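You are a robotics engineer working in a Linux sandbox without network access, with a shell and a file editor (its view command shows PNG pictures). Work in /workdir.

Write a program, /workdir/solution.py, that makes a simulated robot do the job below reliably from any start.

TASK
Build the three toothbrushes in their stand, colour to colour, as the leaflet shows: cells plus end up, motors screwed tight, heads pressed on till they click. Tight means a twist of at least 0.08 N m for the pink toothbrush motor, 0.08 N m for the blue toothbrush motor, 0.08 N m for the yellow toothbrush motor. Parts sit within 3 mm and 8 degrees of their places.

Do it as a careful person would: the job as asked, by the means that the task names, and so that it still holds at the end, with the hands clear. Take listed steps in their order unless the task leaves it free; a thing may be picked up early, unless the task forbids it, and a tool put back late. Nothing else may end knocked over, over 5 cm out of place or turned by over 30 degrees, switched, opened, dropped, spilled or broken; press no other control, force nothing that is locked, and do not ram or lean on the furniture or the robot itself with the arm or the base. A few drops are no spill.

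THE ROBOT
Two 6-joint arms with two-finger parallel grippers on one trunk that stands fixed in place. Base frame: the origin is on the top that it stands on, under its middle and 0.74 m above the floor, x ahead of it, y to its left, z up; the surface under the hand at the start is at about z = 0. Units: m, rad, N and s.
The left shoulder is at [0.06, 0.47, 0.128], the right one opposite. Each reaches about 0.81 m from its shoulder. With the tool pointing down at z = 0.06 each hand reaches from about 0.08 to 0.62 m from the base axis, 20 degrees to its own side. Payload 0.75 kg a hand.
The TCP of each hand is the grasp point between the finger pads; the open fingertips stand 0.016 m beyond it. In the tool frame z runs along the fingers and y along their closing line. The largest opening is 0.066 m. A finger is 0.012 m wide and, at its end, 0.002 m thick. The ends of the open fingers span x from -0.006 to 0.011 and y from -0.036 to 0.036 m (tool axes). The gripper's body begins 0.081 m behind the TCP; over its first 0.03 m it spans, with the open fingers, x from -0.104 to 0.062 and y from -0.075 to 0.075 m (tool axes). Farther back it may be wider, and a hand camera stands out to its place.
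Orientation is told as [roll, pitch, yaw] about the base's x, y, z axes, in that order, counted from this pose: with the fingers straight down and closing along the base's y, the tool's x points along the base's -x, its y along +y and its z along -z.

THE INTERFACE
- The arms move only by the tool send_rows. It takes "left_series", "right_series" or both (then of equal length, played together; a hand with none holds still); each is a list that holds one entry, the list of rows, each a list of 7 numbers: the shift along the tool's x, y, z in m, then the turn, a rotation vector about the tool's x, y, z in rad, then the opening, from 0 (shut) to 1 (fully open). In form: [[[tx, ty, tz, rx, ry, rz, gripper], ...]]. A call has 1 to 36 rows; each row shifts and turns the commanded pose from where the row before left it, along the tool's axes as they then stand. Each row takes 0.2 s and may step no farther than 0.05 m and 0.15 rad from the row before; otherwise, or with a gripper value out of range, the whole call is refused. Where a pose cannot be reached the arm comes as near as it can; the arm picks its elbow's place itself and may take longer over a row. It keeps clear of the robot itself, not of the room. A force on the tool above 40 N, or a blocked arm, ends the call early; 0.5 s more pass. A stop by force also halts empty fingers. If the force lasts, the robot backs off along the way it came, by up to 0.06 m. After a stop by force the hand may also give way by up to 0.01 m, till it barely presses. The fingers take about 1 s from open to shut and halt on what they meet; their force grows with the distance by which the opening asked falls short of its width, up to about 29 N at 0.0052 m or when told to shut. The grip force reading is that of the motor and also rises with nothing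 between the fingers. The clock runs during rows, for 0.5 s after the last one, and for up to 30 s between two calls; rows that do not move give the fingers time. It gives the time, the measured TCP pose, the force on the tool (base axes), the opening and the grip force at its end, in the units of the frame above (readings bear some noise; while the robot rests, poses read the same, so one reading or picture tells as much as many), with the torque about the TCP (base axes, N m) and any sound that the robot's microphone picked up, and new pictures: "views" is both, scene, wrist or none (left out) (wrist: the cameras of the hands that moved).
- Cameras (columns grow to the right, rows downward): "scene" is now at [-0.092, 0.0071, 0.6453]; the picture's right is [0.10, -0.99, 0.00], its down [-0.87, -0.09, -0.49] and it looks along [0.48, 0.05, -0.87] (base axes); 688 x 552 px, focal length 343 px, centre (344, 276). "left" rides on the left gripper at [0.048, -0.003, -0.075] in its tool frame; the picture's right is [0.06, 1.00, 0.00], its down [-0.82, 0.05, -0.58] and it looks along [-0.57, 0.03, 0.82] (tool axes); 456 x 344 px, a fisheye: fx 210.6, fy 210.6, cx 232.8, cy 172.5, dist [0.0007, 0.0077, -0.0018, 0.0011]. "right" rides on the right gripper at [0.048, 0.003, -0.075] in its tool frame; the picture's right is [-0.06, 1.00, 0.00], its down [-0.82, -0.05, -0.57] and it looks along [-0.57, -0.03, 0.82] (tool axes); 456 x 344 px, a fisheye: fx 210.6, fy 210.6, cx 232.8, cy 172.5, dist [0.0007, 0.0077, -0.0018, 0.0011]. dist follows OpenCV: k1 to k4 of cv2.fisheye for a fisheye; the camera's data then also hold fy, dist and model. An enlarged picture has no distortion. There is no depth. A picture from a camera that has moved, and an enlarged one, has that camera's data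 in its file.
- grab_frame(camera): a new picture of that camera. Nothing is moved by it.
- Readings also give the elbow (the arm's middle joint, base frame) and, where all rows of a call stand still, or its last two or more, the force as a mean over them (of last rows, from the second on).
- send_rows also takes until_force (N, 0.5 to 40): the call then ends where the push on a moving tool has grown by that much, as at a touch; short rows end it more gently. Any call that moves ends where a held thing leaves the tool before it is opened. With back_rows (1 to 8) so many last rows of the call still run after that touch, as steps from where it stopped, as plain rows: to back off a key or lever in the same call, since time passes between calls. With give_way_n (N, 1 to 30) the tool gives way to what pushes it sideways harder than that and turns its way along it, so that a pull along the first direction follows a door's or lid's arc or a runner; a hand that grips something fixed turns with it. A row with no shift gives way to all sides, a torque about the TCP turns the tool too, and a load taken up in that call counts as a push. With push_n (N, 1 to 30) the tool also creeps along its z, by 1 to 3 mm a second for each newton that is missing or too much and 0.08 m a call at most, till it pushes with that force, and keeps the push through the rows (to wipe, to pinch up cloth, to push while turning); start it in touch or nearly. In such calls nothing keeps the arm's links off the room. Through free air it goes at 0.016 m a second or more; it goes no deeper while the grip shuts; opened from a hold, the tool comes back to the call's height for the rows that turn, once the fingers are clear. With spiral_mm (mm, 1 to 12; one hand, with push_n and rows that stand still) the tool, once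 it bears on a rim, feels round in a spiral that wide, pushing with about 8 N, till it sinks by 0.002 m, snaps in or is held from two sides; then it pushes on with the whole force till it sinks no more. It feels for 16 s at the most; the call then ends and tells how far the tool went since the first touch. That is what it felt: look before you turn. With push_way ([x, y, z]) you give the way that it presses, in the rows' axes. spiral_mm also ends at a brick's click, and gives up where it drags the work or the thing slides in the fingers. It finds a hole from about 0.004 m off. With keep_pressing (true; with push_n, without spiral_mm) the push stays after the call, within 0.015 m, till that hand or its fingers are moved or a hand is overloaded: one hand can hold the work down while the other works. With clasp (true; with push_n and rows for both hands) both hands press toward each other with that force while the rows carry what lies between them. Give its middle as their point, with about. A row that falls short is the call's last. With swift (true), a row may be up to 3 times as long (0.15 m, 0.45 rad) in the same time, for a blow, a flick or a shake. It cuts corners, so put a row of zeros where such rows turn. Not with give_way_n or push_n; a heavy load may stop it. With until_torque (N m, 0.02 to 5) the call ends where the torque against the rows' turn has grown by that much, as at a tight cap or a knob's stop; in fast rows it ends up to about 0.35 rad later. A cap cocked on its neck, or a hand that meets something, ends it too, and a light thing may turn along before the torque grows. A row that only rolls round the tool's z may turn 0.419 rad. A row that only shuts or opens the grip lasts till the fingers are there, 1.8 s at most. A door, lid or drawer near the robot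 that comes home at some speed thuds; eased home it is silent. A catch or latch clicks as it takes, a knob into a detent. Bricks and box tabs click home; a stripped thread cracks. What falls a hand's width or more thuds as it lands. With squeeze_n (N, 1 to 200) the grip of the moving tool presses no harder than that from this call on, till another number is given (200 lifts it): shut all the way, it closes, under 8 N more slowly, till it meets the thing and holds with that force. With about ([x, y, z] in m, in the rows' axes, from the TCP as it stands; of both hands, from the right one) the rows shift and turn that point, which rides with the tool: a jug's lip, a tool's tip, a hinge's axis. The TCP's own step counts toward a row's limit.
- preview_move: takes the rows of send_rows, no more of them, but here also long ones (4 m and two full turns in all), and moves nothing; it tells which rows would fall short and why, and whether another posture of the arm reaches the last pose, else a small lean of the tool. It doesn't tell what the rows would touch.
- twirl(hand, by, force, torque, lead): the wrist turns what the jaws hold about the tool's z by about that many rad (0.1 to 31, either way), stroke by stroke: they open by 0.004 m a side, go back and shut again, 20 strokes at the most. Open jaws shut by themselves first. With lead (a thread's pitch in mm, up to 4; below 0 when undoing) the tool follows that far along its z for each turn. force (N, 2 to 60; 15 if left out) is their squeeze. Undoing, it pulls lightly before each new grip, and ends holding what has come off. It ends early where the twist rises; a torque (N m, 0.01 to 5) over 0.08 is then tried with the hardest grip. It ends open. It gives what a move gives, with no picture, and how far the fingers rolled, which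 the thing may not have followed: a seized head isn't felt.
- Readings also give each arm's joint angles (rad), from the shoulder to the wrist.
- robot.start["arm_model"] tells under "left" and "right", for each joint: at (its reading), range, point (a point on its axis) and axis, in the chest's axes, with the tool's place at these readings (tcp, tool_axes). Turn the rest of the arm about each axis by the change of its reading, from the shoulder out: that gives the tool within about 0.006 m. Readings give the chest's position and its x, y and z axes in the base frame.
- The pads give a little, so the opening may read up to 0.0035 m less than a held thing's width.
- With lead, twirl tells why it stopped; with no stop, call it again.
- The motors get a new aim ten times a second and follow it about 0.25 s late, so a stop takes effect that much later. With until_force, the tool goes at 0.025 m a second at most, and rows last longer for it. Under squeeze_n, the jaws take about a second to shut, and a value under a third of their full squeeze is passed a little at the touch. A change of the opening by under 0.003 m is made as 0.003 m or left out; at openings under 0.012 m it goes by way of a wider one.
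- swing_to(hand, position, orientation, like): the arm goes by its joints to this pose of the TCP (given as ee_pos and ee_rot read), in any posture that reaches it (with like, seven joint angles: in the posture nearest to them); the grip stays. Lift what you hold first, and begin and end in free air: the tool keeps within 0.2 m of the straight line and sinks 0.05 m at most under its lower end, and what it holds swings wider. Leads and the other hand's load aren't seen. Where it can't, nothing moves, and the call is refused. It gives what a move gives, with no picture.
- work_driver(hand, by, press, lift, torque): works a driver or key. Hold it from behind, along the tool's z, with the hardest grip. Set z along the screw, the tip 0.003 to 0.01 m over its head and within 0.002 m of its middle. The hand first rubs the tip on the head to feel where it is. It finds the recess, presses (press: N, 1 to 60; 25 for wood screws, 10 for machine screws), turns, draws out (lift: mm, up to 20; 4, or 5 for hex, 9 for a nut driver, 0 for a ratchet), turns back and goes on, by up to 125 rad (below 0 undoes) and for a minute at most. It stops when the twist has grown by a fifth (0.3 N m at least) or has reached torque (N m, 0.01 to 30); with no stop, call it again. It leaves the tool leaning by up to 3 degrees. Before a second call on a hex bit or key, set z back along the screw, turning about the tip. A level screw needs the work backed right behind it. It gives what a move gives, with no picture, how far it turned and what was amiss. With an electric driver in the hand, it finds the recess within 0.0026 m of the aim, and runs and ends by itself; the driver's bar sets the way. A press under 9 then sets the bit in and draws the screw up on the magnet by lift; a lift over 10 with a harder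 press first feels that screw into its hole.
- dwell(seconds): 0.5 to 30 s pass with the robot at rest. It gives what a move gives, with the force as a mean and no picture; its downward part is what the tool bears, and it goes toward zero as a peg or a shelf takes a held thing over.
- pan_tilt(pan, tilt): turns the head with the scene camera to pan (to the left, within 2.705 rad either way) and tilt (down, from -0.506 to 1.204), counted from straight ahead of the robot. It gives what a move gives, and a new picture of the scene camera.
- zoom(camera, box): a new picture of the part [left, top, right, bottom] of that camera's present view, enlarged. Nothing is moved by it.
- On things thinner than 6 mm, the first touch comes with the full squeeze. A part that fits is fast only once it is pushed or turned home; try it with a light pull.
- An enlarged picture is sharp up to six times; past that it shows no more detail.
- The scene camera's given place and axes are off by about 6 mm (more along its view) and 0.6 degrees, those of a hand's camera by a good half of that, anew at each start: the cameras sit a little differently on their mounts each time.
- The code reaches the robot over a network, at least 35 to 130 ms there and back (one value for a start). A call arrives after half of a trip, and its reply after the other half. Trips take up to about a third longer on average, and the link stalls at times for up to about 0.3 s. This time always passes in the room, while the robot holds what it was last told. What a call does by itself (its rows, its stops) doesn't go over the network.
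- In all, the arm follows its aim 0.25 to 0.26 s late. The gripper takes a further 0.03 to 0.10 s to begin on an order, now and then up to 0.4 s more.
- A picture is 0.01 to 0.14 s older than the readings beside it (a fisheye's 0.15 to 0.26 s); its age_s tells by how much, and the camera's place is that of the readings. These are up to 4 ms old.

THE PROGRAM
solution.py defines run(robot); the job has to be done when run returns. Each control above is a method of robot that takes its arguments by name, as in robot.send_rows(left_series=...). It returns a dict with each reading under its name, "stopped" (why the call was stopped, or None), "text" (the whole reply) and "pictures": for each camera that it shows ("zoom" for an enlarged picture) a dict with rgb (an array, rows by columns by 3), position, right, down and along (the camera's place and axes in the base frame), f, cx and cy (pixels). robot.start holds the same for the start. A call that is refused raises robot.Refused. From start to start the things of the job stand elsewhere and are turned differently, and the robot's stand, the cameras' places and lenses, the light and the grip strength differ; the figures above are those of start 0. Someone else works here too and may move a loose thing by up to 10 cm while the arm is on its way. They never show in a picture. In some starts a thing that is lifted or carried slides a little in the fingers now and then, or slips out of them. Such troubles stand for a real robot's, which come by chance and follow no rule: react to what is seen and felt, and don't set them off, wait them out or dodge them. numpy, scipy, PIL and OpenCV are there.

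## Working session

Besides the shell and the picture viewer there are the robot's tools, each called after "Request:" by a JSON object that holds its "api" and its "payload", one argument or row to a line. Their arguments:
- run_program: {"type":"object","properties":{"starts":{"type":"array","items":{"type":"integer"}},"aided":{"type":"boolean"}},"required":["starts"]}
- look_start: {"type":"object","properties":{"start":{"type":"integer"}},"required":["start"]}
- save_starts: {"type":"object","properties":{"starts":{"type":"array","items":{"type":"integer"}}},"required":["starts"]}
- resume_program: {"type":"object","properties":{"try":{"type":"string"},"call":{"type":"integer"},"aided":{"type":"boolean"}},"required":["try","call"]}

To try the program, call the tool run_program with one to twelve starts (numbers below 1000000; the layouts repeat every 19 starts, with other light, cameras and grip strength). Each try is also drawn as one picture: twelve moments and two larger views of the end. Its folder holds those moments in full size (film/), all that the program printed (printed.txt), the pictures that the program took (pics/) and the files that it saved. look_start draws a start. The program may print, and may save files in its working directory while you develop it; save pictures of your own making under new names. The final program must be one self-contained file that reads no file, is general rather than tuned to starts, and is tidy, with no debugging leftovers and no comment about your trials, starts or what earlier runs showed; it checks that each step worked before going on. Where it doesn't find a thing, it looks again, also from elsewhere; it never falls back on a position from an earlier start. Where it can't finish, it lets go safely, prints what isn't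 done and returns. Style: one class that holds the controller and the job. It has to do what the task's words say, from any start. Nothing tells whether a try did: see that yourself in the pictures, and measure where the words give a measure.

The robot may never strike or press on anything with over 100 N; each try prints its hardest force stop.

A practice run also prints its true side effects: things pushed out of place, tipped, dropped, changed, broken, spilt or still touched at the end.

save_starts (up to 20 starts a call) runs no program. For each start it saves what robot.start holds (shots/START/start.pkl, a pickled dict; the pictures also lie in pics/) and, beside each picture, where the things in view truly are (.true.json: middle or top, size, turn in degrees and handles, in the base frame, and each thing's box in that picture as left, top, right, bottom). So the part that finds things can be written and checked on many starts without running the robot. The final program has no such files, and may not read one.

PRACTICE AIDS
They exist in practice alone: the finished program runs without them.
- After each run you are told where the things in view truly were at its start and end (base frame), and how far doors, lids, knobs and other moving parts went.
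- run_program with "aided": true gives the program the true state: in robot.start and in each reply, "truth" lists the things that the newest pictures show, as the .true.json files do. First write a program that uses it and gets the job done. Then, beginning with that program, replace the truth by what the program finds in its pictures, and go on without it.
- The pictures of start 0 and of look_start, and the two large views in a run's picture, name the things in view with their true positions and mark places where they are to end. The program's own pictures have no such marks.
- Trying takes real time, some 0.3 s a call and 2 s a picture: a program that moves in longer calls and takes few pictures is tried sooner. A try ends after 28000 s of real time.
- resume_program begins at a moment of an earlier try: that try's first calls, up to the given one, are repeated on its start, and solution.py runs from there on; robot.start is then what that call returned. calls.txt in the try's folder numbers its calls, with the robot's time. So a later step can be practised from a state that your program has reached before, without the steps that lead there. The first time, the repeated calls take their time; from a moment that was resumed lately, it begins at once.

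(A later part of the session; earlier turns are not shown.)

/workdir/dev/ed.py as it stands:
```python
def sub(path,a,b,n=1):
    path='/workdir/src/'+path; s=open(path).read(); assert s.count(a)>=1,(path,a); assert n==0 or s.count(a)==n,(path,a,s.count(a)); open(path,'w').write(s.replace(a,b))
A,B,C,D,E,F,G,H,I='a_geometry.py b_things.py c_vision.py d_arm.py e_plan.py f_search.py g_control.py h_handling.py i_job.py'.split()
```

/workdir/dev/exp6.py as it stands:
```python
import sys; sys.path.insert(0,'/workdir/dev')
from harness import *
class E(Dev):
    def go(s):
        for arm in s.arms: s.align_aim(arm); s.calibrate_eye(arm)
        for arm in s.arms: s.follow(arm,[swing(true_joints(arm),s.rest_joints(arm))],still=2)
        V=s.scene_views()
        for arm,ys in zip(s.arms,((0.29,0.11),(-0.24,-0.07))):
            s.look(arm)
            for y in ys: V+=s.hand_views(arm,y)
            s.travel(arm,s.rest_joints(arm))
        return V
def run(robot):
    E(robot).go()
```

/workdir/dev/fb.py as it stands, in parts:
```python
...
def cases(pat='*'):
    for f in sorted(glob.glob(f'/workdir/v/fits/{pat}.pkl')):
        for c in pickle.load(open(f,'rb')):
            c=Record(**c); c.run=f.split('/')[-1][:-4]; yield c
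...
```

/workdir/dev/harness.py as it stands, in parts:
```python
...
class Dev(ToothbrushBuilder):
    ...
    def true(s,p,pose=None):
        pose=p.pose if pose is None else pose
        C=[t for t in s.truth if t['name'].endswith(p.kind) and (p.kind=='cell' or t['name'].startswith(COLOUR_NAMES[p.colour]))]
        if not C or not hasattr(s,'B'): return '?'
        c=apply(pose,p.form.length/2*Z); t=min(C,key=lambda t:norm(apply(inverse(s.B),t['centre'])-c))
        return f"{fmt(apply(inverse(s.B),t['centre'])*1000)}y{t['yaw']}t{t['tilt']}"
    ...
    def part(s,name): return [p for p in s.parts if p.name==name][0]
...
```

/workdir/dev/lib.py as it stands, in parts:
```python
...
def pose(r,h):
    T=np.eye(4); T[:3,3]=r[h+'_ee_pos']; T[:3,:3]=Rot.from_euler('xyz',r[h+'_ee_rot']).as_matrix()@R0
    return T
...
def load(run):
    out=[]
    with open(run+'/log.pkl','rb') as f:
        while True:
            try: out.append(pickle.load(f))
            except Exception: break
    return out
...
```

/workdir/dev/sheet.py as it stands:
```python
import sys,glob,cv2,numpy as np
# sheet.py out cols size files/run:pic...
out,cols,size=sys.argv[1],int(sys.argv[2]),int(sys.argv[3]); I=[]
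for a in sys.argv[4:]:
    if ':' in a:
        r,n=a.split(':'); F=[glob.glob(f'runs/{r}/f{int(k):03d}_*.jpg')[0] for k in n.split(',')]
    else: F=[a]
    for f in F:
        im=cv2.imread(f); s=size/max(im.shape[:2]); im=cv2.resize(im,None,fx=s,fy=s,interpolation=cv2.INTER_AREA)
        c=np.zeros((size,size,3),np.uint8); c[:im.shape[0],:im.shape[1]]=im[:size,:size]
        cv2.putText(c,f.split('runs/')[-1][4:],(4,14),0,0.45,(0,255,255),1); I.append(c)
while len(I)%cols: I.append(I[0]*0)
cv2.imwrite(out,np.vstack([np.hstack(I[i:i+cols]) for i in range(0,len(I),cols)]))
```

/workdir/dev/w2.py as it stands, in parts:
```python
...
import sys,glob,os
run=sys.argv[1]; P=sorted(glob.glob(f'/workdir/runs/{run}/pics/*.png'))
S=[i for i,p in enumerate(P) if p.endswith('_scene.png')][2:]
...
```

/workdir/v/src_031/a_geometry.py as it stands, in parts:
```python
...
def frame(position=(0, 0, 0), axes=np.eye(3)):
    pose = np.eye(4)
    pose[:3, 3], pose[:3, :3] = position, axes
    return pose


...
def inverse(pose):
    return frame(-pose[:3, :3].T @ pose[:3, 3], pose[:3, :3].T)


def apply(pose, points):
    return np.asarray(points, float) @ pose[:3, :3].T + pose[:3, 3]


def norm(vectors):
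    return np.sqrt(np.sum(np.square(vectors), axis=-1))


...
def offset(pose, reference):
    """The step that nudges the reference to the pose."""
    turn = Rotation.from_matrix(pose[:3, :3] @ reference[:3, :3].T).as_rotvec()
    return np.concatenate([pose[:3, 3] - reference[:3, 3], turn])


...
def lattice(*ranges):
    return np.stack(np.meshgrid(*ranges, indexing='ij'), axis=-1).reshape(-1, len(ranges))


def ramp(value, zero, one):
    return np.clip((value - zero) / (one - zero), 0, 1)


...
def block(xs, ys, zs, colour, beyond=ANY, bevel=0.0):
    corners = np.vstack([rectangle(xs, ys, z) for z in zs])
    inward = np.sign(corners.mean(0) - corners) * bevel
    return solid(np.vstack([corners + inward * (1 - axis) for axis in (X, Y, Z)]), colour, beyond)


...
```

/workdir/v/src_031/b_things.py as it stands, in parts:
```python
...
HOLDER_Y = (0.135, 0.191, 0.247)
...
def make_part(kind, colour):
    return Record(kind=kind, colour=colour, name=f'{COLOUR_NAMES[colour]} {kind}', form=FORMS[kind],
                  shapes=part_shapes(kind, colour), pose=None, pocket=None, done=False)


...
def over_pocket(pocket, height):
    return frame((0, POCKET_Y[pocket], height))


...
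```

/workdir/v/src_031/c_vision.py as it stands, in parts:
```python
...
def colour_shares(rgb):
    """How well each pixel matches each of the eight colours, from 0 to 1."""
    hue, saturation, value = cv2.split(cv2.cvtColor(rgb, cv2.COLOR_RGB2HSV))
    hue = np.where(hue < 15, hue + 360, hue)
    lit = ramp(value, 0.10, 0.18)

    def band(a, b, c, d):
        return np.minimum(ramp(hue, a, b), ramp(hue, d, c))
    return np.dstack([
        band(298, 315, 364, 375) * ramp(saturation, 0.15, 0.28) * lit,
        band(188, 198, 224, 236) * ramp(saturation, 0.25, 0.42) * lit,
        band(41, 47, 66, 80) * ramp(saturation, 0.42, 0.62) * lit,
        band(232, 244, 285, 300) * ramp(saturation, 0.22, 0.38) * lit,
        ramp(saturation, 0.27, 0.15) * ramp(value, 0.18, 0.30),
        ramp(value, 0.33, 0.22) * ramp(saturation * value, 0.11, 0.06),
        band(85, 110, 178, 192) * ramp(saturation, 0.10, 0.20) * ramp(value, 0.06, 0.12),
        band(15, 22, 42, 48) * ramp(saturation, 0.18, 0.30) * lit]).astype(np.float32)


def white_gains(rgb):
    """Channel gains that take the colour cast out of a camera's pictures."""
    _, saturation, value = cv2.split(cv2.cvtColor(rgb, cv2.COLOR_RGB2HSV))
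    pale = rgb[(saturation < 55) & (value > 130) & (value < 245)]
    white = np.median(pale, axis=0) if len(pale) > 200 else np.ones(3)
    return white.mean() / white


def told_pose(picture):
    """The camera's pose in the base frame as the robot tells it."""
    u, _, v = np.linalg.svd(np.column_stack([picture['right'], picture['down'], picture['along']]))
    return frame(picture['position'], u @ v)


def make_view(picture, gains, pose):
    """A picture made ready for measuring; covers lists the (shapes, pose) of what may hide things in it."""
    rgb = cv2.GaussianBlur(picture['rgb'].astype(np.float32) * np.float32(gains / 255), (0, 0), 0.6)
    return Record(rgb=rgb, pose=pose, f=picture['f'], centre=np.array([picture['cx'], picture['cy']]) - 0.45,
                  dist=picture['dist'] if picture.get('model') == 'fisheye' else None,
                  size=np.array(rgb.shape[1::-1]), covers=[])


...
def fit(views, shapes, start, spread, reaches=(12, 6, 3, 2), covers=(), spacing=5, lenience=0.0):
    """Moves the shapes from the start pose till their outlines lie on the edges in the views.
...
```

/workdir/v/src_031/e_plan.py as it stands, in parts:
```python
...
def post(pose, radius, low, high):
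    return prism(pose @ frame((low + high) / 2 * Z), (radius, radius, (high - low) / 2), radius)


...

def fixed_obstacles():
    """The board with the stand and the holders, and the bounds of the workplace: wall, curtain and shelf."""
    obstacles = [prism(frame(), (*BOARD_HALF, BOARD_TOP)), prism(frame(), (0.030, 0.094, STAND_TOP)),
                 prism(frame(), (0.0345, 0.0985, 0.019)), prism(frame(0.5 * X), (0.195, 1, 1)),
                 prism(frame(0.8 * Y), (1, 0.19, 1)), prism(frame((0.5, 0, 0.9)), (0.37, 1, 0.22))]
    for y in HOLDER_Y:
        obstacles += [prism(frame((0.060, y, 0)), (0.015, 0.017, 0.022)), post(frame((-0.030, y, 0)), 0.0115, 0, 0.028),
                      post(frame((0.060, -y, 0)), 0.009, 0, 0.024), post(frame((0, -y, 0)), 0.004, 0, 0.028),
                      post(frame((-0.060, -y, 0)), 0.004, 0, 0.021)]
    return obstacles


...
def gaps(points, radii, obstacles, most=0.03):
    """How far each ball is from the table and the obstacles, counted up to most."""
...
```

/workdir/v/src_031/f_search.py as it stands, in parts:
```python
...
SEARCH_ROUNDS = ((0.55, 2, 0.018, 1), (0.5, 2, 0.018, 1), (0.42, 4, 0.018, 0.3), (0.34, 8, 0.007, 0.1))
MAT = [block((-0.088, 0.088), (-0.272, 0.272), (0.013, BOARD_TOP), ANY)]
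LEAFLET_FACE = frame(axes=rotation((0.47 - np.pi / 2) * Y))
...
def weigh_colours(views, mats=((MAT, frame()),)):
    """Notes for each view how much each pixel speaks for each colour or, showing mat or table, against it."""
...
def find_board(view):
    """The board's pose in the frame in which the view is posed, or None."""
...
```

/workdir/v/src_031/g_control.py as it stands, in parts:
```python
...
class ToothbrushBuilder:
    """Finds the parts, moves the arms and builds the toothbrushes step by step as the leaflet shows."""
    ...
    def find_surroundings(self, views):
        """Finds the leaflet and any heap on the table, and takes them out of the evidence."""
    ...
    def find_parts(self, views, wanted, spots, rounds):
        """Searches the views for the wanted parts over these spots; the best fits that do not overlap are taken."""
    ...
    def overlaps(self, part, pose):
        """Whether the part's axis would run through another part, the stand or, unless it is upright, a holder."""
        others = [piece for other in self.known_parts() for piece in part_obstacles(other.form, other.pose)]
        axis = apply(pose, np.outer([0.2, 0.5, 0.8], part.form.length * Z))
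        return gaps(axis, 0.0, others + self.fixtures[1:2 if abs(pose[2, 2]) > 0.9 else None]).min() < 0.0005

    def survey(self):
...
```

```bash
cd /workdir; python3 - <<'EOF'
import json,glob
for f in sorted(glob.glob('shots/*/pics/000_scene.true.json'))[:19]:
    T=json.load(open(f)); T=T if isinstance(T,list) else T.get('things',T)
    for t in T:
        if 'shirt' in t['name']: print(f.split('/')[1],{k:v for k,v in t.items() if k in('centre','size','top','yaw')})
EOF
grep -h "clutter\|heap" runs/030_start*/trace.txt | head -20; sed -n 318,335p src/g_control.py; cat dev/mock.py | head -70
```

```text
  27.6 #34 clutter at=[ 110. -370.] r=44.999996
  27.6 #34 clutter at=[  65. -365.] r=35.0
  67.2 #58 clutter at=[ 100. -400.] r=70.0
  67.2 #58 clutter at=[ 150. -450.] r=49.999996
  67.2 #58 clutter at=[ 105. -475.] r=35.984497
  29.4 #34 clutter at=[ 125. -445.] r=69.92249
  29.4 #34 clutter at=[  80. -390.] r=57.9535
  29.4 #34 clutter at=[ 195. -445.] r=35.968998
  28.5 #34 clutter at=[ 185. -450.] r=50.937996
  28.5 #34 clutter at=[  70. -350.] r=35.984497
  28.5 #34 clutter at=[ 140. -425.] r=32.9535
1298.4 #712 clutter at=[ 170. -440.] r=50.937996
1298.4 #712 clutter at=[  75. -355.] r=40.0
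  30.2 #34 clutter at=[ 125. -460.] r=55.0
  30.2 #34 clutter at=[  75. -360.] r=40.0
  30.2 #34 clutter at=[ 135. -405.] r=40.0
  30.2 #34 clutter at=[ 115. -365.] r=39.953495
  75.1 #58 clutter at=[ 130. -440.] r=71.93799
  75.1 #58 clutter at=[  85. -380.] r=55.984497
  29.3 #34 clutter at=[ 140. -455.] r=55.0

    def find_surroundings(self, views):
        """Finds the leaflet and any heap on the table, and takes them out of the evidence."""
        leaflet = find_leaflet(views)
        covers = [] if leaflet is None else [(LEAFLET, leaflet)]
        self.surroundings = [prism(pose @ LEAFLET_FACE @ frame((0.149, 0, -0.04)), (0.149, 0.21, 0.04))
                             for _, pose in covers]
        blank(views, covers + [(BOARD[:2], np.eye(4))])
        for middle, radius, colour in find_clutter(views):
            self.surroundings.append(post(frame([*middle, 0]), radius - 0.008, 0, radius))
            heap = lathe([(radius, 0), (radius, 0.3 * radius), (0.5 * radius, 0.8 * radius)], ANY)
            covers.append(([heap], frame([*middle, 0])))
            blank_patches(views, covers[-1:], colour)
            self.trace('clutter', at=middle * 1000, r=radius * 1000)
        self.covers = covers + [(BOARD, np.eye(4))]

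    def find_parts(self, views, wanted, spots, rounds):
        """Searches the views for the wanted parts over these spots; the best fits that do not overlap are taken."""
"""logic test without the simulator: perfect arms, fits that return their start"""
import sys; sys.path.insert(0,'/workdir/dev')
import core,harness,io,importlib
from harness import *
from q2 import survey_run
class Mock:
    mock=True
    class Refused(Exception): pass
    def __init__(s,k):
        s.R=Replay(survey_run(k)); s.start=s.R.start; s.T={h:tool_reading(s.start,h) for h in('left','right')}; s.op={'left':.066,'right':.066}; s.t=1; s._n=0; s.b=None; s.pics=0; s.tw=0
    def reply(s,**x):
        r=dict(dict(t=s.t,stopped=None,text='',pictures={}),**x); s._n+=1
        for h,T in s.T.items():
            a=[a for a in s.b.arms if a.name==h][0] if s.b else None
            if a:
                q=solve_joints(a,T); T=links(a,q-lead(a,q-lead(a,q))).tool
                if a.load and a.load.part.kind=='head' and abs(a.load.part.form.home-foot_height(a))<.007 and abs(foot_slopes(a)[0][1])<.07: r['heard']='snap'
            r[h+'_ee_pos']=T[:3,3]; r[h+'_ee_rot']=Rotation.from_matrix(T[:3,:3]@TOOL_DOWN).as_euler('xyz'); r[h+'_opening']=s.op[h]; r[h+'_contact_force']=[0,0,0]; r[h+'_ft_torque']=[0,0,0]
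        return r
    def send_rows(s,**kw):
        for h in s.T:
            for row in kw.get(h+'_series',[[]])[0]:
                if norm(np.array(row[:3]))>.05 or norm(np.array(row[3:6]))>.15 or not 0<=row[6]<=1: raise s.Refused(str(row))
                s.T[h]=s.T[h]@frame(row[:3],rotation(row[3:6])); s.op[h]=row[6]*.066 or s.b.mw-.0015; s.t+=.2
        s.t+=.6; return s.reply()
    def swing_to(s,hand,position,orientation): s.T[hand]=frame(position,Rotation.from_euler('xyz',orientation).as_matrix()@TOOL_DOWN); return s.reply()
    def preview_move(s,**kw):
        (k,(rows,)),=kw.items(); h=k.split('_')[0]; T=s.T[h]
        for r in rows: T=T@frame(r[:3],rotation(r[3:6]))
        sh=np.array([0.06,0.47 if h=='left' else -0.47,0.128-0.075])
        g=min(norm(apply(T,p)-sh)-r for p,r in (((0,.039,-.057),.148),((0,-.039,-.057),.148),((-.13,.038,-.134),.093),((-.13,-.038,-.134),.093),((-.005,0,-.117),.173)))
        return {h+" hand would fall short":"row 6 (short)"} if g<0 else {}
    def dwell(s,seconds): return s.reply()
    def twirl(s,**kw): s.t+=50; s.tw+=1; return s.reply(**{'fingers rolled':9,'stopped':None if s.tw%3 else 'the twist'})
    def grab_frame(s,camera): s.pics+=1; return dict(pictures={camera:s.start['pictures'][camera]})
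    def zoom(s,camera,box): s.pics+=1; return dict(pictures={'zoom':s.start['pictures'][camera]})
def fakefit(views,shapes,start,spread,*a,**k): return Record(pose=start.copy(),information=np.zeros((6,6)),hits=100,share=.9,expected=110,middle=start[:3,3])
core.fit=fakefit; core.stem_saturations=lambda *a:np.zeros(0)
mod=importlib.import_module(sys.argv[1])
class M(mod.E):
    def take(s,m): s.mw=m.width; return super().take(m)
    def trace(s,label,views=None,shapes=None,pose=None,true=None,**kw): super().trace(label,**kw)
    def survey(s): pass
    def attempt(s,*a):
        ok=super().attempt(*a)
        if not ok: raise SystemError('trouble')
        return ok
def mock(k):
    R=Mock(k); st=pickle.load(open(f'state_{k}.pkl','rb')); b=M(R,open(f'mock_{k}.txt','w')); R.b=b; t0=time.process_time()
    b.surroundings=st['surroundings']; b.covers=st['covers']; b.only=k%3
    for a,o in zip(b.arms,st['arms']): a.base,a.errors,a.spread=o.base,o.errors,o.spread
    for p,o in zip(b.parts,st['parts']): p.pose=o.pose
    try: b.go()
    except SystemError: pass
    except Exception as e: import traceback; print(traceback.format_exc()[-700:])
    L=open(f'mock_{k}.txt').read().split('\n'); C=[float(l.split('cost=')[1].split()[0]) for l in L if ' MOVE ' in l]
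    print(k,f't={R.t:.0f} calls={R._n} pics={R.pics} cpu={time.process_time()-t0:.0f} done={sum(p.done for p in b.parts)} moves={len(C)} worst={np.sort(C)[-4:]}',flush=True)
os.chdir('/workdir/v')
for k in map(int,sys.argv[2:]): mock(k)
```

```bash
cd /workdir; python3 - <<'EOF'
import sys; sys.path.insert(0,'dev')
from lib import load
import glob
for r in sorted(glob.glob('runs/030_start*'))[:4]:
    L=load(r)
    for e in L:
        T=[t for t in e[3].get('truth',[]) if 'shirt' in t['name']]
        if T: print(r,T[0]); break
EOF
python3 - <<'EOF'
import cv2,numpy as np
for f in ['runs/031_start52/pics/237_zoom.png','runs/031_start52/pics/235_right.png']:
    im=cv2.imread('/workdir/'+f); h,w=im.shape[:2]; print(im.shape, im[:h//4,w//3:2*w//3].reshape(-1,3).mean(0), im[:h//4,w//3:2*w//3].max())
EOF
python3 dev/sheet.py v/a.png 3 560 $(ls runs/031_start52/film/* | sed -n '5,6p') $(ls runs/031_start54/pics/*_right.png | sed -n '1p')
```

```text
runs/030_start19 {'name': 'small yellow t-shirt', 'centre': [0.349, -0.401, 0.032], 'corners': [[0.448, -0.445, 0.002], [0.278, -0.301, 0.004], [0.248, -0.35, 0.004], [0.396, -0.518, 0.008]], 'top_z': 0.111, 'own_corners': [[0.27, -0.405, 0.001], [0.342, -0.397, 0.001], [0.398, -0.499, 0.001], [0.294, -0.324, 0.001]], 'lies_open': 0.2, 'neck': [0.433, -0.423, 0.005]}
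runs/030_start21 {'name': 'small yellow t-shirt', 'centre': [0.299, -0.451, 0.032], 'corners': [[0.398, -0.495, 0.002], [0.228, -0.351, 0.004], [0.198, -0.4, 0.004], [0.346, -0.568, 0.008]], 'top_z': 0.111, 'own_corners': [[0.22, -0.455, 0.001], [0.292, -0.447, 0.001], [0.348, -0.549, 0.001], [0.244, -0.374, 0.001]], 'lies_open': 0.2, 'neck': [0.383, -0.473, 0.005]}
runs/030_start22 {'name': 'small yellow t-shirt', 'centre': [0.349, -0.401, 0.032], 'corners': [[0.448, -0.445, 0.002], [0.278, -0.301, 0.004], [0.248, -0.35, 0.004], [0.396, -0.518, 0.008]], 'top_z': 0.111, 'own_corners': [[0.27, -0.405, 0.001], [0.342, -0.397, 0.001], [0.398, -0.499, 0.001], [0.294, -0.324, 0.001]], 'lies_open': 0.2, 'neck': [0.433, -0.423, 0.005]}
runs/030_start28 {'name': 'small yellow t-shirt', 'centre': [0.299, -0.401, 0.032], 'corners': [[0.398, -0.445, 0.002], [0.228, -0.301, 0.004], [0.198, -0.35, 0.004], [0.346, -0.518, 0.008]], 'top_z': 0.111, 'own_corners': [[0.22, -0.405, 0.001], [0.292, -0.397, 0.001], [0.348, -0.499, 0.001], [0.244, -0.324, 0.001]], 'lies_open': 0.2, 'neck': [0.383, -0.423, 0.005]}
(456, 456, 3) [0.28070175 0.28641505 0.28306787] 3
(344, 456, 3) [0.28396573 0.28350673 0.28503672] 3
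```

```bash
cd /workdir; cat > dev/w3.py <<'EOF'
"""saturation/value histogram of blue-hued pixels per run and camera"""
import sys,glob,json,cv2,numpy as np
sys.path.insert(0,'/workdir/v'); import final as F
tiles=[]
for run in sorted(glob.glob('/workdir/runs/031_start*'))+sorted(glob.glob('/workdir/runs/030_start*')):
    P=sorted(glob.glob(run+'/pics/*.png')); G={c:F.white_gains(cv2.imread(f'{run}/pics/000_{c}.png')[...,::-1].copy()) for c in('scene','left','right')}
    H={c:np.zeros((50,50)) for c in G}; cam=None
    for p in P:
        c=p.split('_')[-1][:-4]
        if c!='zoom': cam=c; continue
        rgb=cv2.GaussianBlur(cv2.imread(p)[...,::-1].astype(np.float32)*np.float32(G[cam]/255),(0,0),0.6)[::3,::3]
        h,s,v=cv2.split(cv2.cvtColor(rgb,cv2.COLOR_RGB2HSV)); m=(h>193)&(h<230)
        H[cam]+=np.histogram2d(v[m],s[m],50,[[0,1.0001],[0,1.0001]])[0]
    for c in G:
        im=np.log1p(H[c]/H[c].sum()*20000); im=cv2.applyColorMap(np.clip(im/7*255,0,255).astype(np.uint8)[::-1],cv2.COLORMAP_INFERNO)
        im=cv2.resize(im,(150,150),interpolation=cv2.INTER_NEAREST); im[:,-1]=255; im[-1]=255
        for s in(.42,.62): im[::3,int(s*150)]=(0,255,0)
        im[int(150*(1-.18)),::3]=(0,255,0)
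        cv2.putText(im,run.split('start')[1]+c[0],(2,12),0,0.45,(255,255,255),1); tiles.append(im)
cv2.imwrite('/workdir/v/a.png',np.vstack([np.hstack(tiles[i:i+9]) for i in range(0,len(tiles),9)]))
EOF
time python3 dev/w3.py
```

```text
real	0m23.085s
user	0m22.132s
sys	0m0.669s
```

View /workdir/v/a.png

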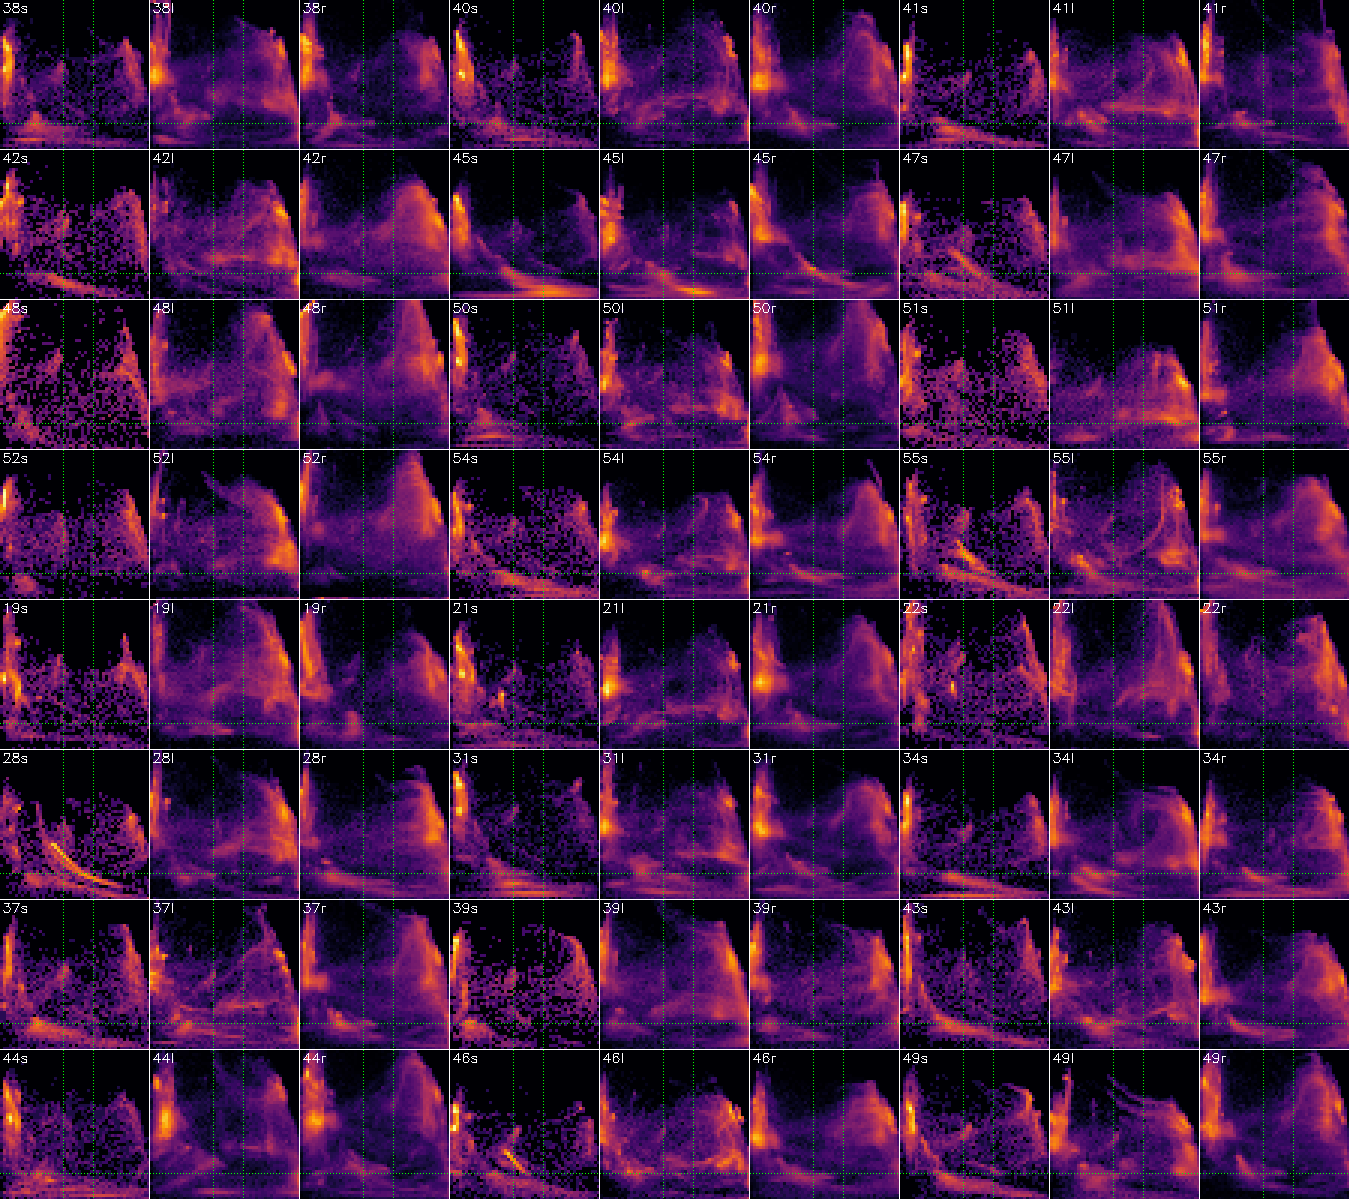

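```bash
cd /workdir
cat > dev/e_32.py <<'EOF'
from ed import *
sub(C, """    lit = ramp(value, 0.10, 0.18)
""", """    lit, chroma = ramp(value, 0.10, 0.18), saturation * value
""")
sub(C, "ramp(saturation, 0.25, 0.42) * lit,", "ramp(saturation, 0.25, 0.42) * ramp(chroma, 0.10, 0.16),")
sub(C, "ramp(saturation * value, 0.11, 0.06)", "ramp(chroma, 0.11, 0.06)")
sub(E, '''def fixed_obstacles():
''', '''def motor_pegs():
    return [post(frame((0.060, -y, 0)), 0.009, 0, 0.024) for y in HOLDER_Y]


def fixed_obstacles():
''')
sub(E, """                      post(frame((0.060, -y, 0)), 0.009, 0, 0.024), post(frame((0, -y, 0)), 0.004, 0, 0.028),
                      post(frame((-0.060, -y, 0)), 0.004, 0, 0.021)]
    return obstacles
""", """                      post(frame((0, -y, 0)), 0.004, 0, 0.028), post(frame((-0.060, -y, 0)), 0.004, 0, 0.021)]
    return obstacles + motor_pegs()
""")
sub(G, '''the stand or, unless it is upright, a holder."""''', '''the stand or a holder that cannot take it."""''')
sub(G, """        return gaps(axis, 0.0, others + self.fixtures[1:2 if abs(pose[2, 2]) > 0.9 else None]).min() < 0.0005
""", """        upright = abs(pose[2, 2]) > 0.9
        fixed = self.fixtures[1:2] + motor_pegs() * (part.kind != 'motor') if upright else self.fixtures[1:]
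        return gaps(axis, 0.0, others + fixed).min() < 0.0005
""")
sub(G, """            self.surroundings.append(post(frame([*middle, 0]), radius - 0.008, 0, radius))
""", """            foot = frame([*middle, 0])
            self.surroundings += [post(foot, radius - 0.008, 0, radius), post(foot, radius - 0.02, 0, HEAP_HEIGHT)]
""")
sub(G, "covers.append(([heap], frame([*middle, 0])))", "covers.append(([heap], foot))")
sub(F, """MAT = [block(""", """HEAP_HEIGHT = 0.115
MAT = [block(""")
EOF
cd dev && python3 e_32.py; cd ..; python3 dev/make.py
cat > dev/w4.py <<'EOF'
"""repeats a renewed survey of an untraced run from its pictures: w4.py MODULE RUN first last kinds"""
import sys,glob,json,cv2,importlib,numpy as np
sys.path.insert(0,'/workdir/v'); F=importlib.import_module(sys.argv[1]); run,a,b=sys.argv[2],int(sys.argv[3]),int(sys.argv[4]); kinds=sys.argv[5].split(',')
def pic(f):
    p=json.load(open(f[:-4]+'.json')); p['rgb']=cv2.imread(f)[...,::-1].copy(); return p
G={c:F.white_gains(pic(f'/workdir/runs/{run}/pics/000_{c}.png')['rgb']) for c in('scene','left','right')}
groups=[]
for f in sorted(glob.glob(f'/workdir/runs/{run}/pics/*.png')):
    n,c=f.split('/')[-1][:-4].split('_')
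    if a<=int(n)<=b:
        if c!='zoom': groups.append((c,[]))
        p=pic(f); groups[-1][1].append(F.make_view(p,G[groups[-1][0]],F.told_pose(p)))
board=F.find_board(groups[0][1][0]); views=[]
for c,V in groups:
    if len(V)<2: continue
    r=F.fit(V[:1],F.BOARD,board,np.diag([.02,.02,.02,.06,.06,.06])**2,(30,24,16,10,6,3))
    for v in V[1:]: v.pose=V[0].pose
    r=F.fit(V,F.BOARD,r.pose,np.diag([.005]*3+[.02]*3)**2,(8,5,3,2)); print(c,round(r.share,2),end='; ')
    for v in V[1:]: v.pose=F.inverse(r.pose)@v.pose; views.append(v)
B=F.ToothbrushBuilder.__new__(F.ToothbrushBuilder); B.parts=[F.make_part(k,F.PURPLE if k=='cell' else c) for k in F.FORMS for c in F.POCKET_Y]; B.fixtures=F.fixed_obstacles()
for i,p in enumerate(B.parts):
    if p.kind not in kinds: p.pocket=list(F.POCKET_Y)[i%3]; p.pose=F.over_pocket(p.pocket,p.form.home)
seated=sys.argv[6].split(',') if len(sys.argv)>6 else []
for p in B.parts:
    if p.name.replace(' ','_') in seated: p.pocket=p.colour; p.pose=F.over_pocket(p.pocket,p.form.home)
F.weigh_colours(views); B.find_surroundings(views); W=[p for p in B.parts if p.pocket is None]
B.find_parts(views,W,F.lattice(np.arange(-0.3,0.3,0.004),np.arange(-0.5,0.52,0.004)),F.SEARCH_ROUNDS); print()
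for p in W: print('  ',p.name,None if p.pose is None else ((F.apply(p.pose,p.form.length/2*F.Z)*1000).round(),p.pose[:3,2].round(2)))
EOF
export OMP_NUM_THREADS=1
(for m in final_031 final; do echo $m; python3 dev/w4.py $m 031_start45 640 686 ring,head | grep -v head;  python3 dev/w4.py $m 031_start45 12 36 handle,cell,motor,ring,head | grep -E "ring|scene"; done > /tmp/a.txt 2>&1 &)
for m in final_031 final; do echo $m; python3 dev/w4.py $m 031_start45 766 812 ring,head pink_ring,yellow_ring | grep -v head; python3 dev/w4.py $m 031_start45 187 210 cell,motor,ring,head | grep -E "ring|scene"; done; sleep 30; cat /tmp/a.txt
```

```text
2062 lines; over 120: 0 over 130: 0 max 120
final_031
scene 0.79; left 0.66; left 0.7; right 0.73; right 0.68; left 0.58; left 0.72; left 0.71; right 0.75; right 0.73; 
   blue ring (array([  60., -135.,   18.]), array([-0., -0.,  1.]))
scene 0.75; left 0.64; left 0.68; right 0.64; right 0.7; 
   pink ring (array([ -82., -157.,   18.]), array([0., 0., 1.]))
   blue ring (array([  60., -191.,   18.]), array([ 0., -0.,  1.]))
   yellow ring (array([ 112., -258.,    4.]), array([-0., -0.,  1.]))
final
scene 0.79; left 0.66; left 0.7; right 0.73; right 0.68; left 0.58; left 0.72; left 0.71; right 0.75; right 0.73; 
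   blue ring (array([ -49., -228.,   23.]), array([ 0.96, -0.28, -0.  ]))
scene 0.75; left 0.64; left 0.68; right 0.64; right 0.7; 
   pink ring (array([ -82., -157.,   18.]), array([0., 0., 1.]))
   blue ring (array([ -56., -260.,   18.]), array([ 0., -0.,  1.]))
   yellow ring (array([ 112., -258.,    4.]), array([-0., -0.,  1.]))
final_031
scene 0.75; left 0.68; left 0.7; right 0.73; right 0.66; left 0.59; left 0.7; left 0.72; right 0.74; right 0.69; 
   pink ring (array([ -83., -153.,   18.]), array([-0.,  0.,  1.]))
   blue ring (array([  60., -135.,   18.]), array([-0.,  0.,  1.]))
   yellow ring (array([ 124., -255.,    4.]), array([-0.,  0.,  1.]))
scene 0.72; left 0.6; left 0.67; right 0.59; right 0.68; 
   pink ring (array([ -82., -157.,   18.]), array([0., 0., 1.]))
   blue ring (array([ -56., -260.,   18.]), array([ 0., -0.,  1.]))
   yellow ring (array([ 111., -258.,    4.]), array([-0., -0.,  1.]))
final
scene 0.75; left 0.68; left 0.7; right 0.73; right 0.67; left 0.58; left 0.7; left 0.72; right 0.74; right 0.69; 
   pink ring (array([ -83., -153.,   18.]), array([-0.,  0.,  1.]))
   blue ring (array([ -50., -228.,   23.]), array([ 0.95, -0.3 , -0.02]))
   yellow ring (array([ 124., -254.,    4.]), array([-0.,  0.,  1.]))
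scene 0.72; left 0.6; left 0.67; right 0.59; right 0.68; 
   pink ring (array([ -82., -157.,   18.]), array([0., 0., 1.]))
   blue ring (array([ -56., -260.,   18.]), array([ 0., -0.,  1.]))
   yellow ring (array([ 111., -258.,    4.]), array([-0., -0.,  1.]))
```

```bash
cd /workdir; P=runs/031_start45/pics; python3 dev/sheet.py v/a.png 4 420 $P/296_zoom.png $P/350_right.png $P/361_right.png $P/372_right.png $P/380_right.png $P/383_right.png $P/393_right.png $P/414_right.png $P/426_right.png $P/477_right.png $P/487_right.png $P/518_right.png
```

```text
(no output)
```

View /workdir/v/a.png

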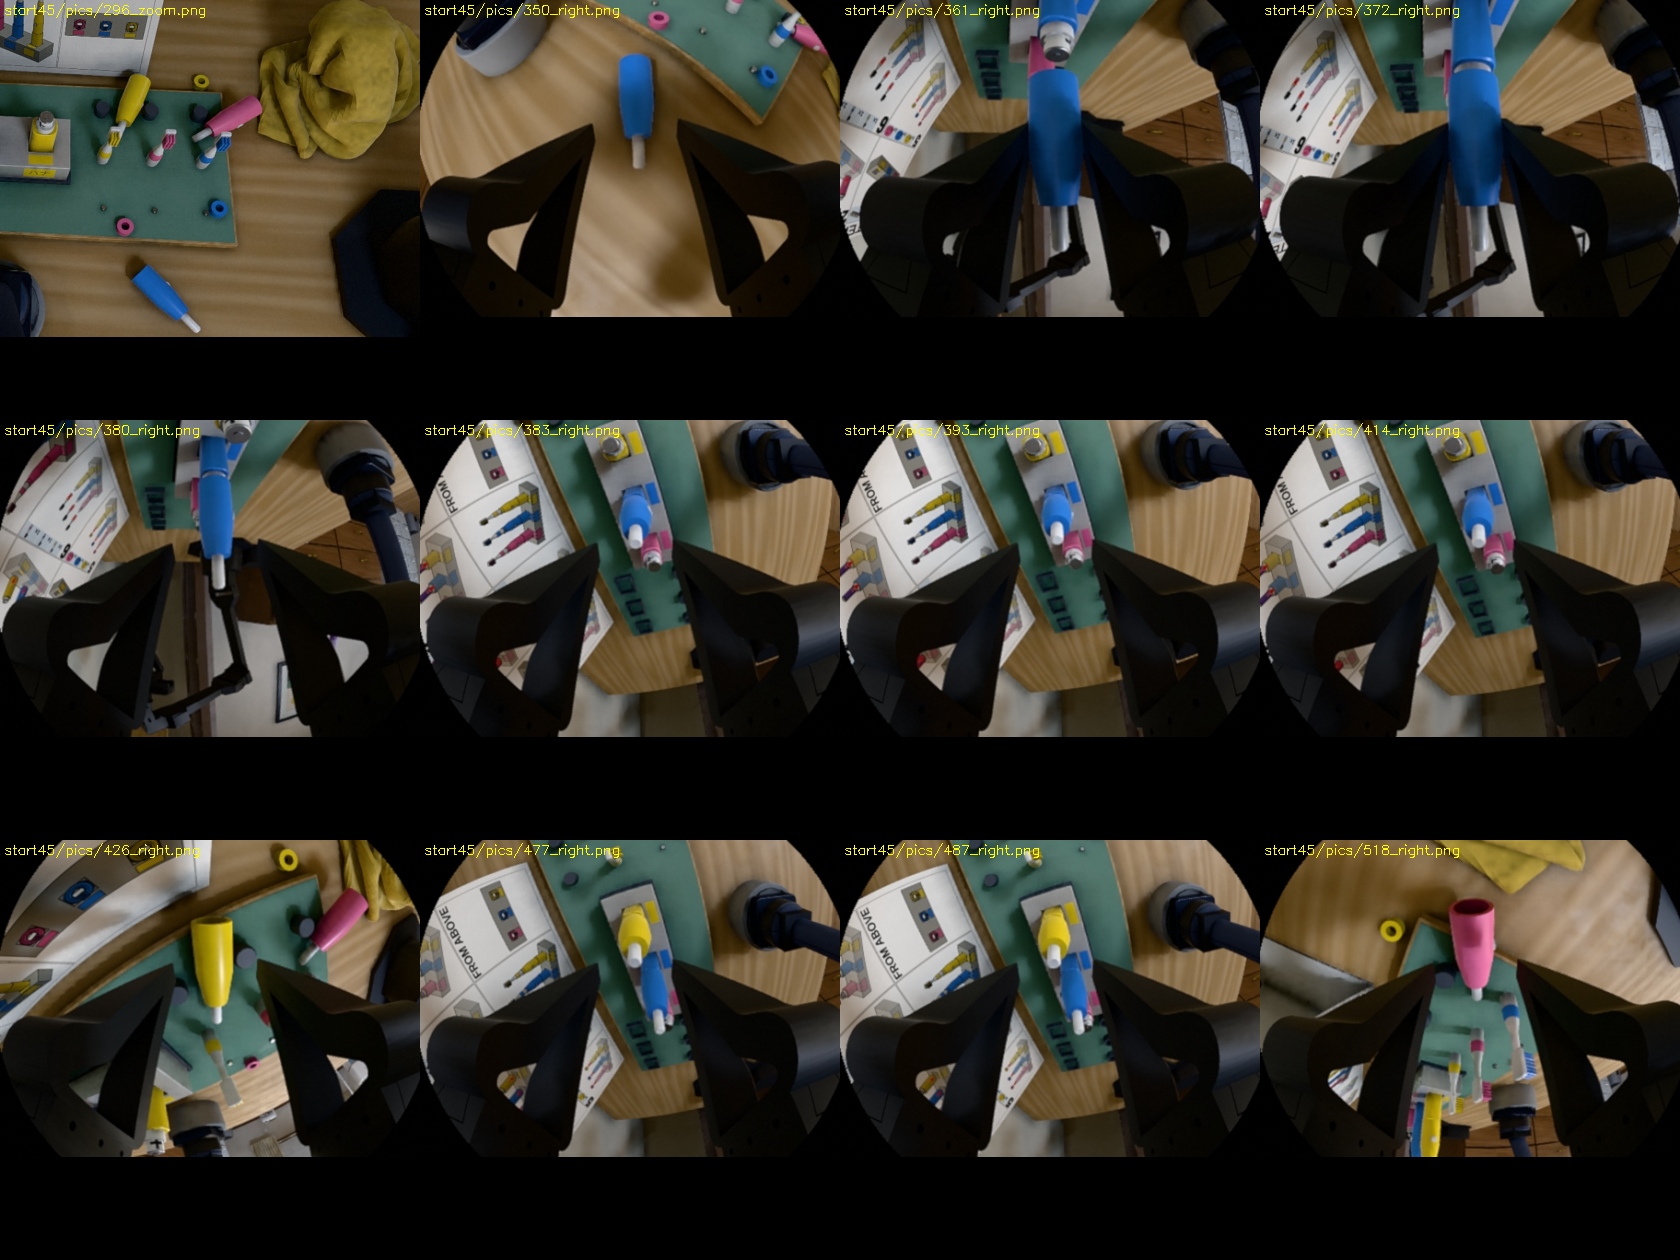

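```bash
cd /workdir; export OMP_NUM_THREADS=1; mkdir -p v/old_mock; cp v/mock_*.txt v/state_*.pkl v/old_mock/; ls v/views_*.pkl | wc -l; (cd dev; python3 q2.py 0 2 4 6 8 10 12 14 16 18 > /tmp/q_a.txt 2>&1 &  python3 q2.py 1 3 5 7 9 11 13 15 17 > /tmp/q_b.txt 2>&1; wait); cat /tmp/q_a.txt /tmp/q_b.txt
```

```text
19
0 0.9s 17.7s blue handle:d[-4. -3.  3.] tilt-4 spin0 pink motor:d[-3.  2.  1.] tilt1 spin0
2 1.1s 16.4s
4 0.7s 15.1s pink handle:d[ 0. -0. -0.] tilt0 spin50
6 1.0s 28.3s
8 0.9s 16.4s
10 0.9s 22.2s
12 0.7s 15.6s dry cell:d[-1. -1.  2.] tilt2 spin0
14 0.6s 14.4s blue handle:d[-3. -2.  3.] tilt1 spin0 pink motor:d[-3.  2.  2.] tilt-0 spin0 yellow motor:d[-2.  2.  2.] tilt-0 spin0
16 0.7s 16.2s pink motor:d[-4.  2.  1.] tilt-0 spin0
18 0.9s 15.4s
1 1.1s 14.6s
3 1.1s 14.7s blue ring:d[ 1. -1.  1.] tilt-6 spin0
5 0.8s 16.1s pink motor:d[-0.  1.  3.] tilt1 spin0
7 0.8s 19.4s pink handle:d[-0. -0. -0.] tilt0 spin-50 pink motor:d[-2.  1. -1.] tilt-6 spin0
9 0.7s 16.8s blue handle:d[-1. -1.  2.] tilt1 spin0
11 0.9s 18.8s blue handle:d[-3. -3.  5.] tilt1 spin0 blue motor:d[-2. -0.  2.] tilt-1 spin0
13 0.7s 17.2s
15 0.7s 24.3s pink handle:d[ 0. -0.  0.] tilt0 spin72
17 0.9s 13.8s
```

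```bash
cd /workdir; export OMP_NUM_THREADS=1; python3 - <<'EOF'
import sys,pickle; sys.path.insert(0,'dev')
from harness import *
for k in range(19):
    a=pickle.load(open(f'v/old_mock/state_{k}.pkl','rb')); b=pickle.load(open(f'v/state_{k}.pkl','rb')); out=[]
    for p in b['parts']:
        C=[o for o in a['parts'] if o.name==p.name and o.pose is not None]; o=min(C,key=lambda o:norm((o.pose-p.pose)[:3,3]))
        d=offset(p.pose,o.pose)
        if norm(d[:3])>.0015 or (p.kind in('handle','head') and abs(np.sin(norm(d[3:])))>.15): out.append(f'{p.name} {(d[:3]*1000).round()} {np.degrees(norm(d[3:])):.0f} yaw {np.degrees(np.arctan2(p.pose[1,0],p.pose[0,0])):.0f}')
    print(k,len(a['surroundings']),len(b['surroundings']),out)
EOF
grep "pink handle" v/q2_4.txt | head; head -20 dev/core.py
```

```text
0 3 5 []
1 4 7 []
2 3 5 []
3 3 5 ['blue ring [-0.  8.  0.] 180 yaw -88']
4 3 5 []
5 5 9 []
6 3 5 ['yellow motor [0. 0. 2.] 0 yaw -122', 'pink ring [ 8. -1.  0.] 179 yaw 167', 'blue head [-0. -0. -0.] 12 yaw -8']
7 5 9 []
8 4 7 ['pink motor [0. 0. 2.] 0 yaw -12']
9 3 5 []
10 5 9 []
11 4 7 ['blue handle [ 0. -0. -0.] 164 yaw 1']
12 5 9 []
13 4 7 ['blue handle [-0.  0. -0.] 10 yaw 89', 'pink motor [0. 0. 2.] 0 yaw 166']
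14 4 7 []
15 4 7 ['blue handle [ 0. -0.  0.] 63 yaw -87']
16 5 9 []
17 3 5 ['blue handle [0. 0. 0.] 60 yaw -130']
18 4 7 []
   0.0 #0 FOUND name=pink handle hits=139 share=0.738 least=0.55
"""dev access to the pieces in src/"""
import glob,sys,os
sys.path.insert(0,'/workdir/dev')
_dir=os.environ.get('SRC','/workdir/src')
_src=''.join(open(f).read() for f in sorted(glob.glob(_dir+'/[a-z]_*.py')))
_built='/workdir/v/built.py' if _dir=='/workdir/src' else _dir+'/built.py'
open(_built,'w').write(_src)
exec(compile(_src,_built,'exec'))
np.set_printoptions(precision=2,suppress=True,linewidth=200)
def drawfit(view,shapes,pose,scale=2,im=None,covers=(),colour=(0,255,0),spacing=2):
    if im is None: im=cv2.resize((np.clip(view.rgb,0,1)**0.8*255).astype(np.uint8)[...,::-1],None,fx=scale,fy=scale,interpolation=cv2.INTER_CUBIC).copy()
    rows=outline(view,shapes,pose,covers,spacing)
    for p in (project(view,apply(pose,rows[:,:3]))+0.5)*scale: 
        x,y=int(p[0]),int(p[1])
        if 0<=x<im.shape[1] and 0<=y<im.shape[0]: im[y,x]=colour; im[y,max(x-1,0)]=colour
    return im
def pics(run):
    from lib import load
    L=load(run); fs=sorted(glob.glob(run+'/pics/*.png')); nums=sorted({f.split('/')[-1][:3] for f in fs if '_' in f})
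    E=[e for e in L if e[3]['pictures']]
```

```bash
cd /workdir; cat dev/u7.py; echo ------; cat dev/fb.py; ls v/fits | wc -l; echo -----; cat dev/full.py
```

```text
"""first survey of logged runs with the present code (as far as the log has the pictures)"""
from q2 import *
for run in sys.argv[1:]:
    R=Replay('/workdir/runs/'+run); log=io.StringIO(); b=Dev(R,log); b.prepare(); t0=time.process_time()
    try: b.survey(); end=''
    except EOFError as e: end=f'(needs more views {e})'
    T={}
    for e in R.L.values():
        if e[0]<=R._n:
            for t in e[3].get('truth',[]): T[(t['name'],tuple(np.round(t['centre'],2)))]=t
    T=list(T.values()); hd=[t for t in T if 'pink bristled' in t['name']][0]['centre']; B=frame((hd[0]+0.002,hd[1]+0.191,0))
    cells=[l.split('share=')[1].split()[0] for l in log.getvalue().split('\n') if 'FOUND name=dry' in l]
    print(run,R._n,end,f'{time.process_time()-t0:.0f}s',cells,*compare(b,T,B),flush=True)
------
"""fit bench"""
import sys; sys.path.insert(0,'/workdir/dev')
from core import *
import pickle
def cases(pat='*'):
    for f in sorted(glob.glob(f'/workdir/v/fits/{pat}.pkl')):
        for c in pickle.load(open(f,'rb')):
            c=Record(**c); c.run=f.split('/')[-1][:-4]; yield c
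def open_case(c):
    v=dict(c.view); v['rgb']=cv2.imdecode(v['rgb'],1).astype(np.float32)/200; c.views=[Record(**v)]
    b=ToothbrushBuilder.__new__(ToothbrushBuilder); b.parts=[]
    for k,col,pose,pocket in c.parts:
        p=make_part(k,col); p.pose=pose; p.pocket=pocket; b.parts.append(p)
    b.trace=lambda *a,**k: b.log.append(k); b.log=[]; b.fixtures=fixed_obstacles()
    return b,b.parts[c.index]
def err(c,part,pose):
    m=apply(pose,part.form.length/2*Z)
    if not c.truth: return np.full(3,np.nan),None
    t=min(c.truth,key=lambda t:norm(t['mid']-m)); return (m-t['mid'])*1000,t
def kind(c): return c.parts[c.index][0]
12
-----
import sys; sys.path.insert(0,'/workdir/dev')
from harness import *
import traceback
class E(Dev):
    def prepare(s):
        if s.t<0.01: super().prepare()
        else: s.skip=True
    def survey(s):
        if not s.__dict__.pop('skip',False): super().survey()
    def advance(s):
        if s.t>1900 or s.__dict__.get('nt',0)>3: raise EOFError('dev cap')
        super().advance()
    def clear_hands(s):
        s.nt=s.__dict__.get('nt',0)+1; super().clear_hands()
    def go(s): s.build()
def run(robot):
    b=make(E,robot)
    try: b.go()
    except Exception: print(traceback.format_exc()[-300:])
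    print(f't={b.t:.0f}')
```

```bash
cd /workdir; export OMP_NUM_THREADS=1; cat > dev/w5.py <<'EOF'
"""replays whole traced runs with the code in SRC, lenient about which calls are made; prints each fit of a blue part"""
from fb import *
out=[]
for c in cases():
    k,col=c.parts[c.index][:2]
    if not out: print({a:type(b).__name__ for a,b in vars(c).items()})
    out.append((k,col))
import collections; print(collections.Counter(out))
EOF
cd dev; python3 w5.py; grep -l "from fb" *.py
```

```text
{'what': 'str', 't': 'float', 'view': 'dict', 'index': 'int', 'truth': 'list', 'parts': 'list', 'caller': 'str', 'run': 'str'}
Counter({('cell', 3): 239, ('motor', 0): 131, ('motor', 2): 129, ('motor', 1): 117, ('handle', 1): 58, ('handle', 0): 52, ('handle', 2): 47, ('ring', 2): 33, ('ring', 1): 24, ('ring', 0): 23, ('head', 1): 13, ('head', 0): 12, ('head', 2): 12})
w5.py
w6.py
```

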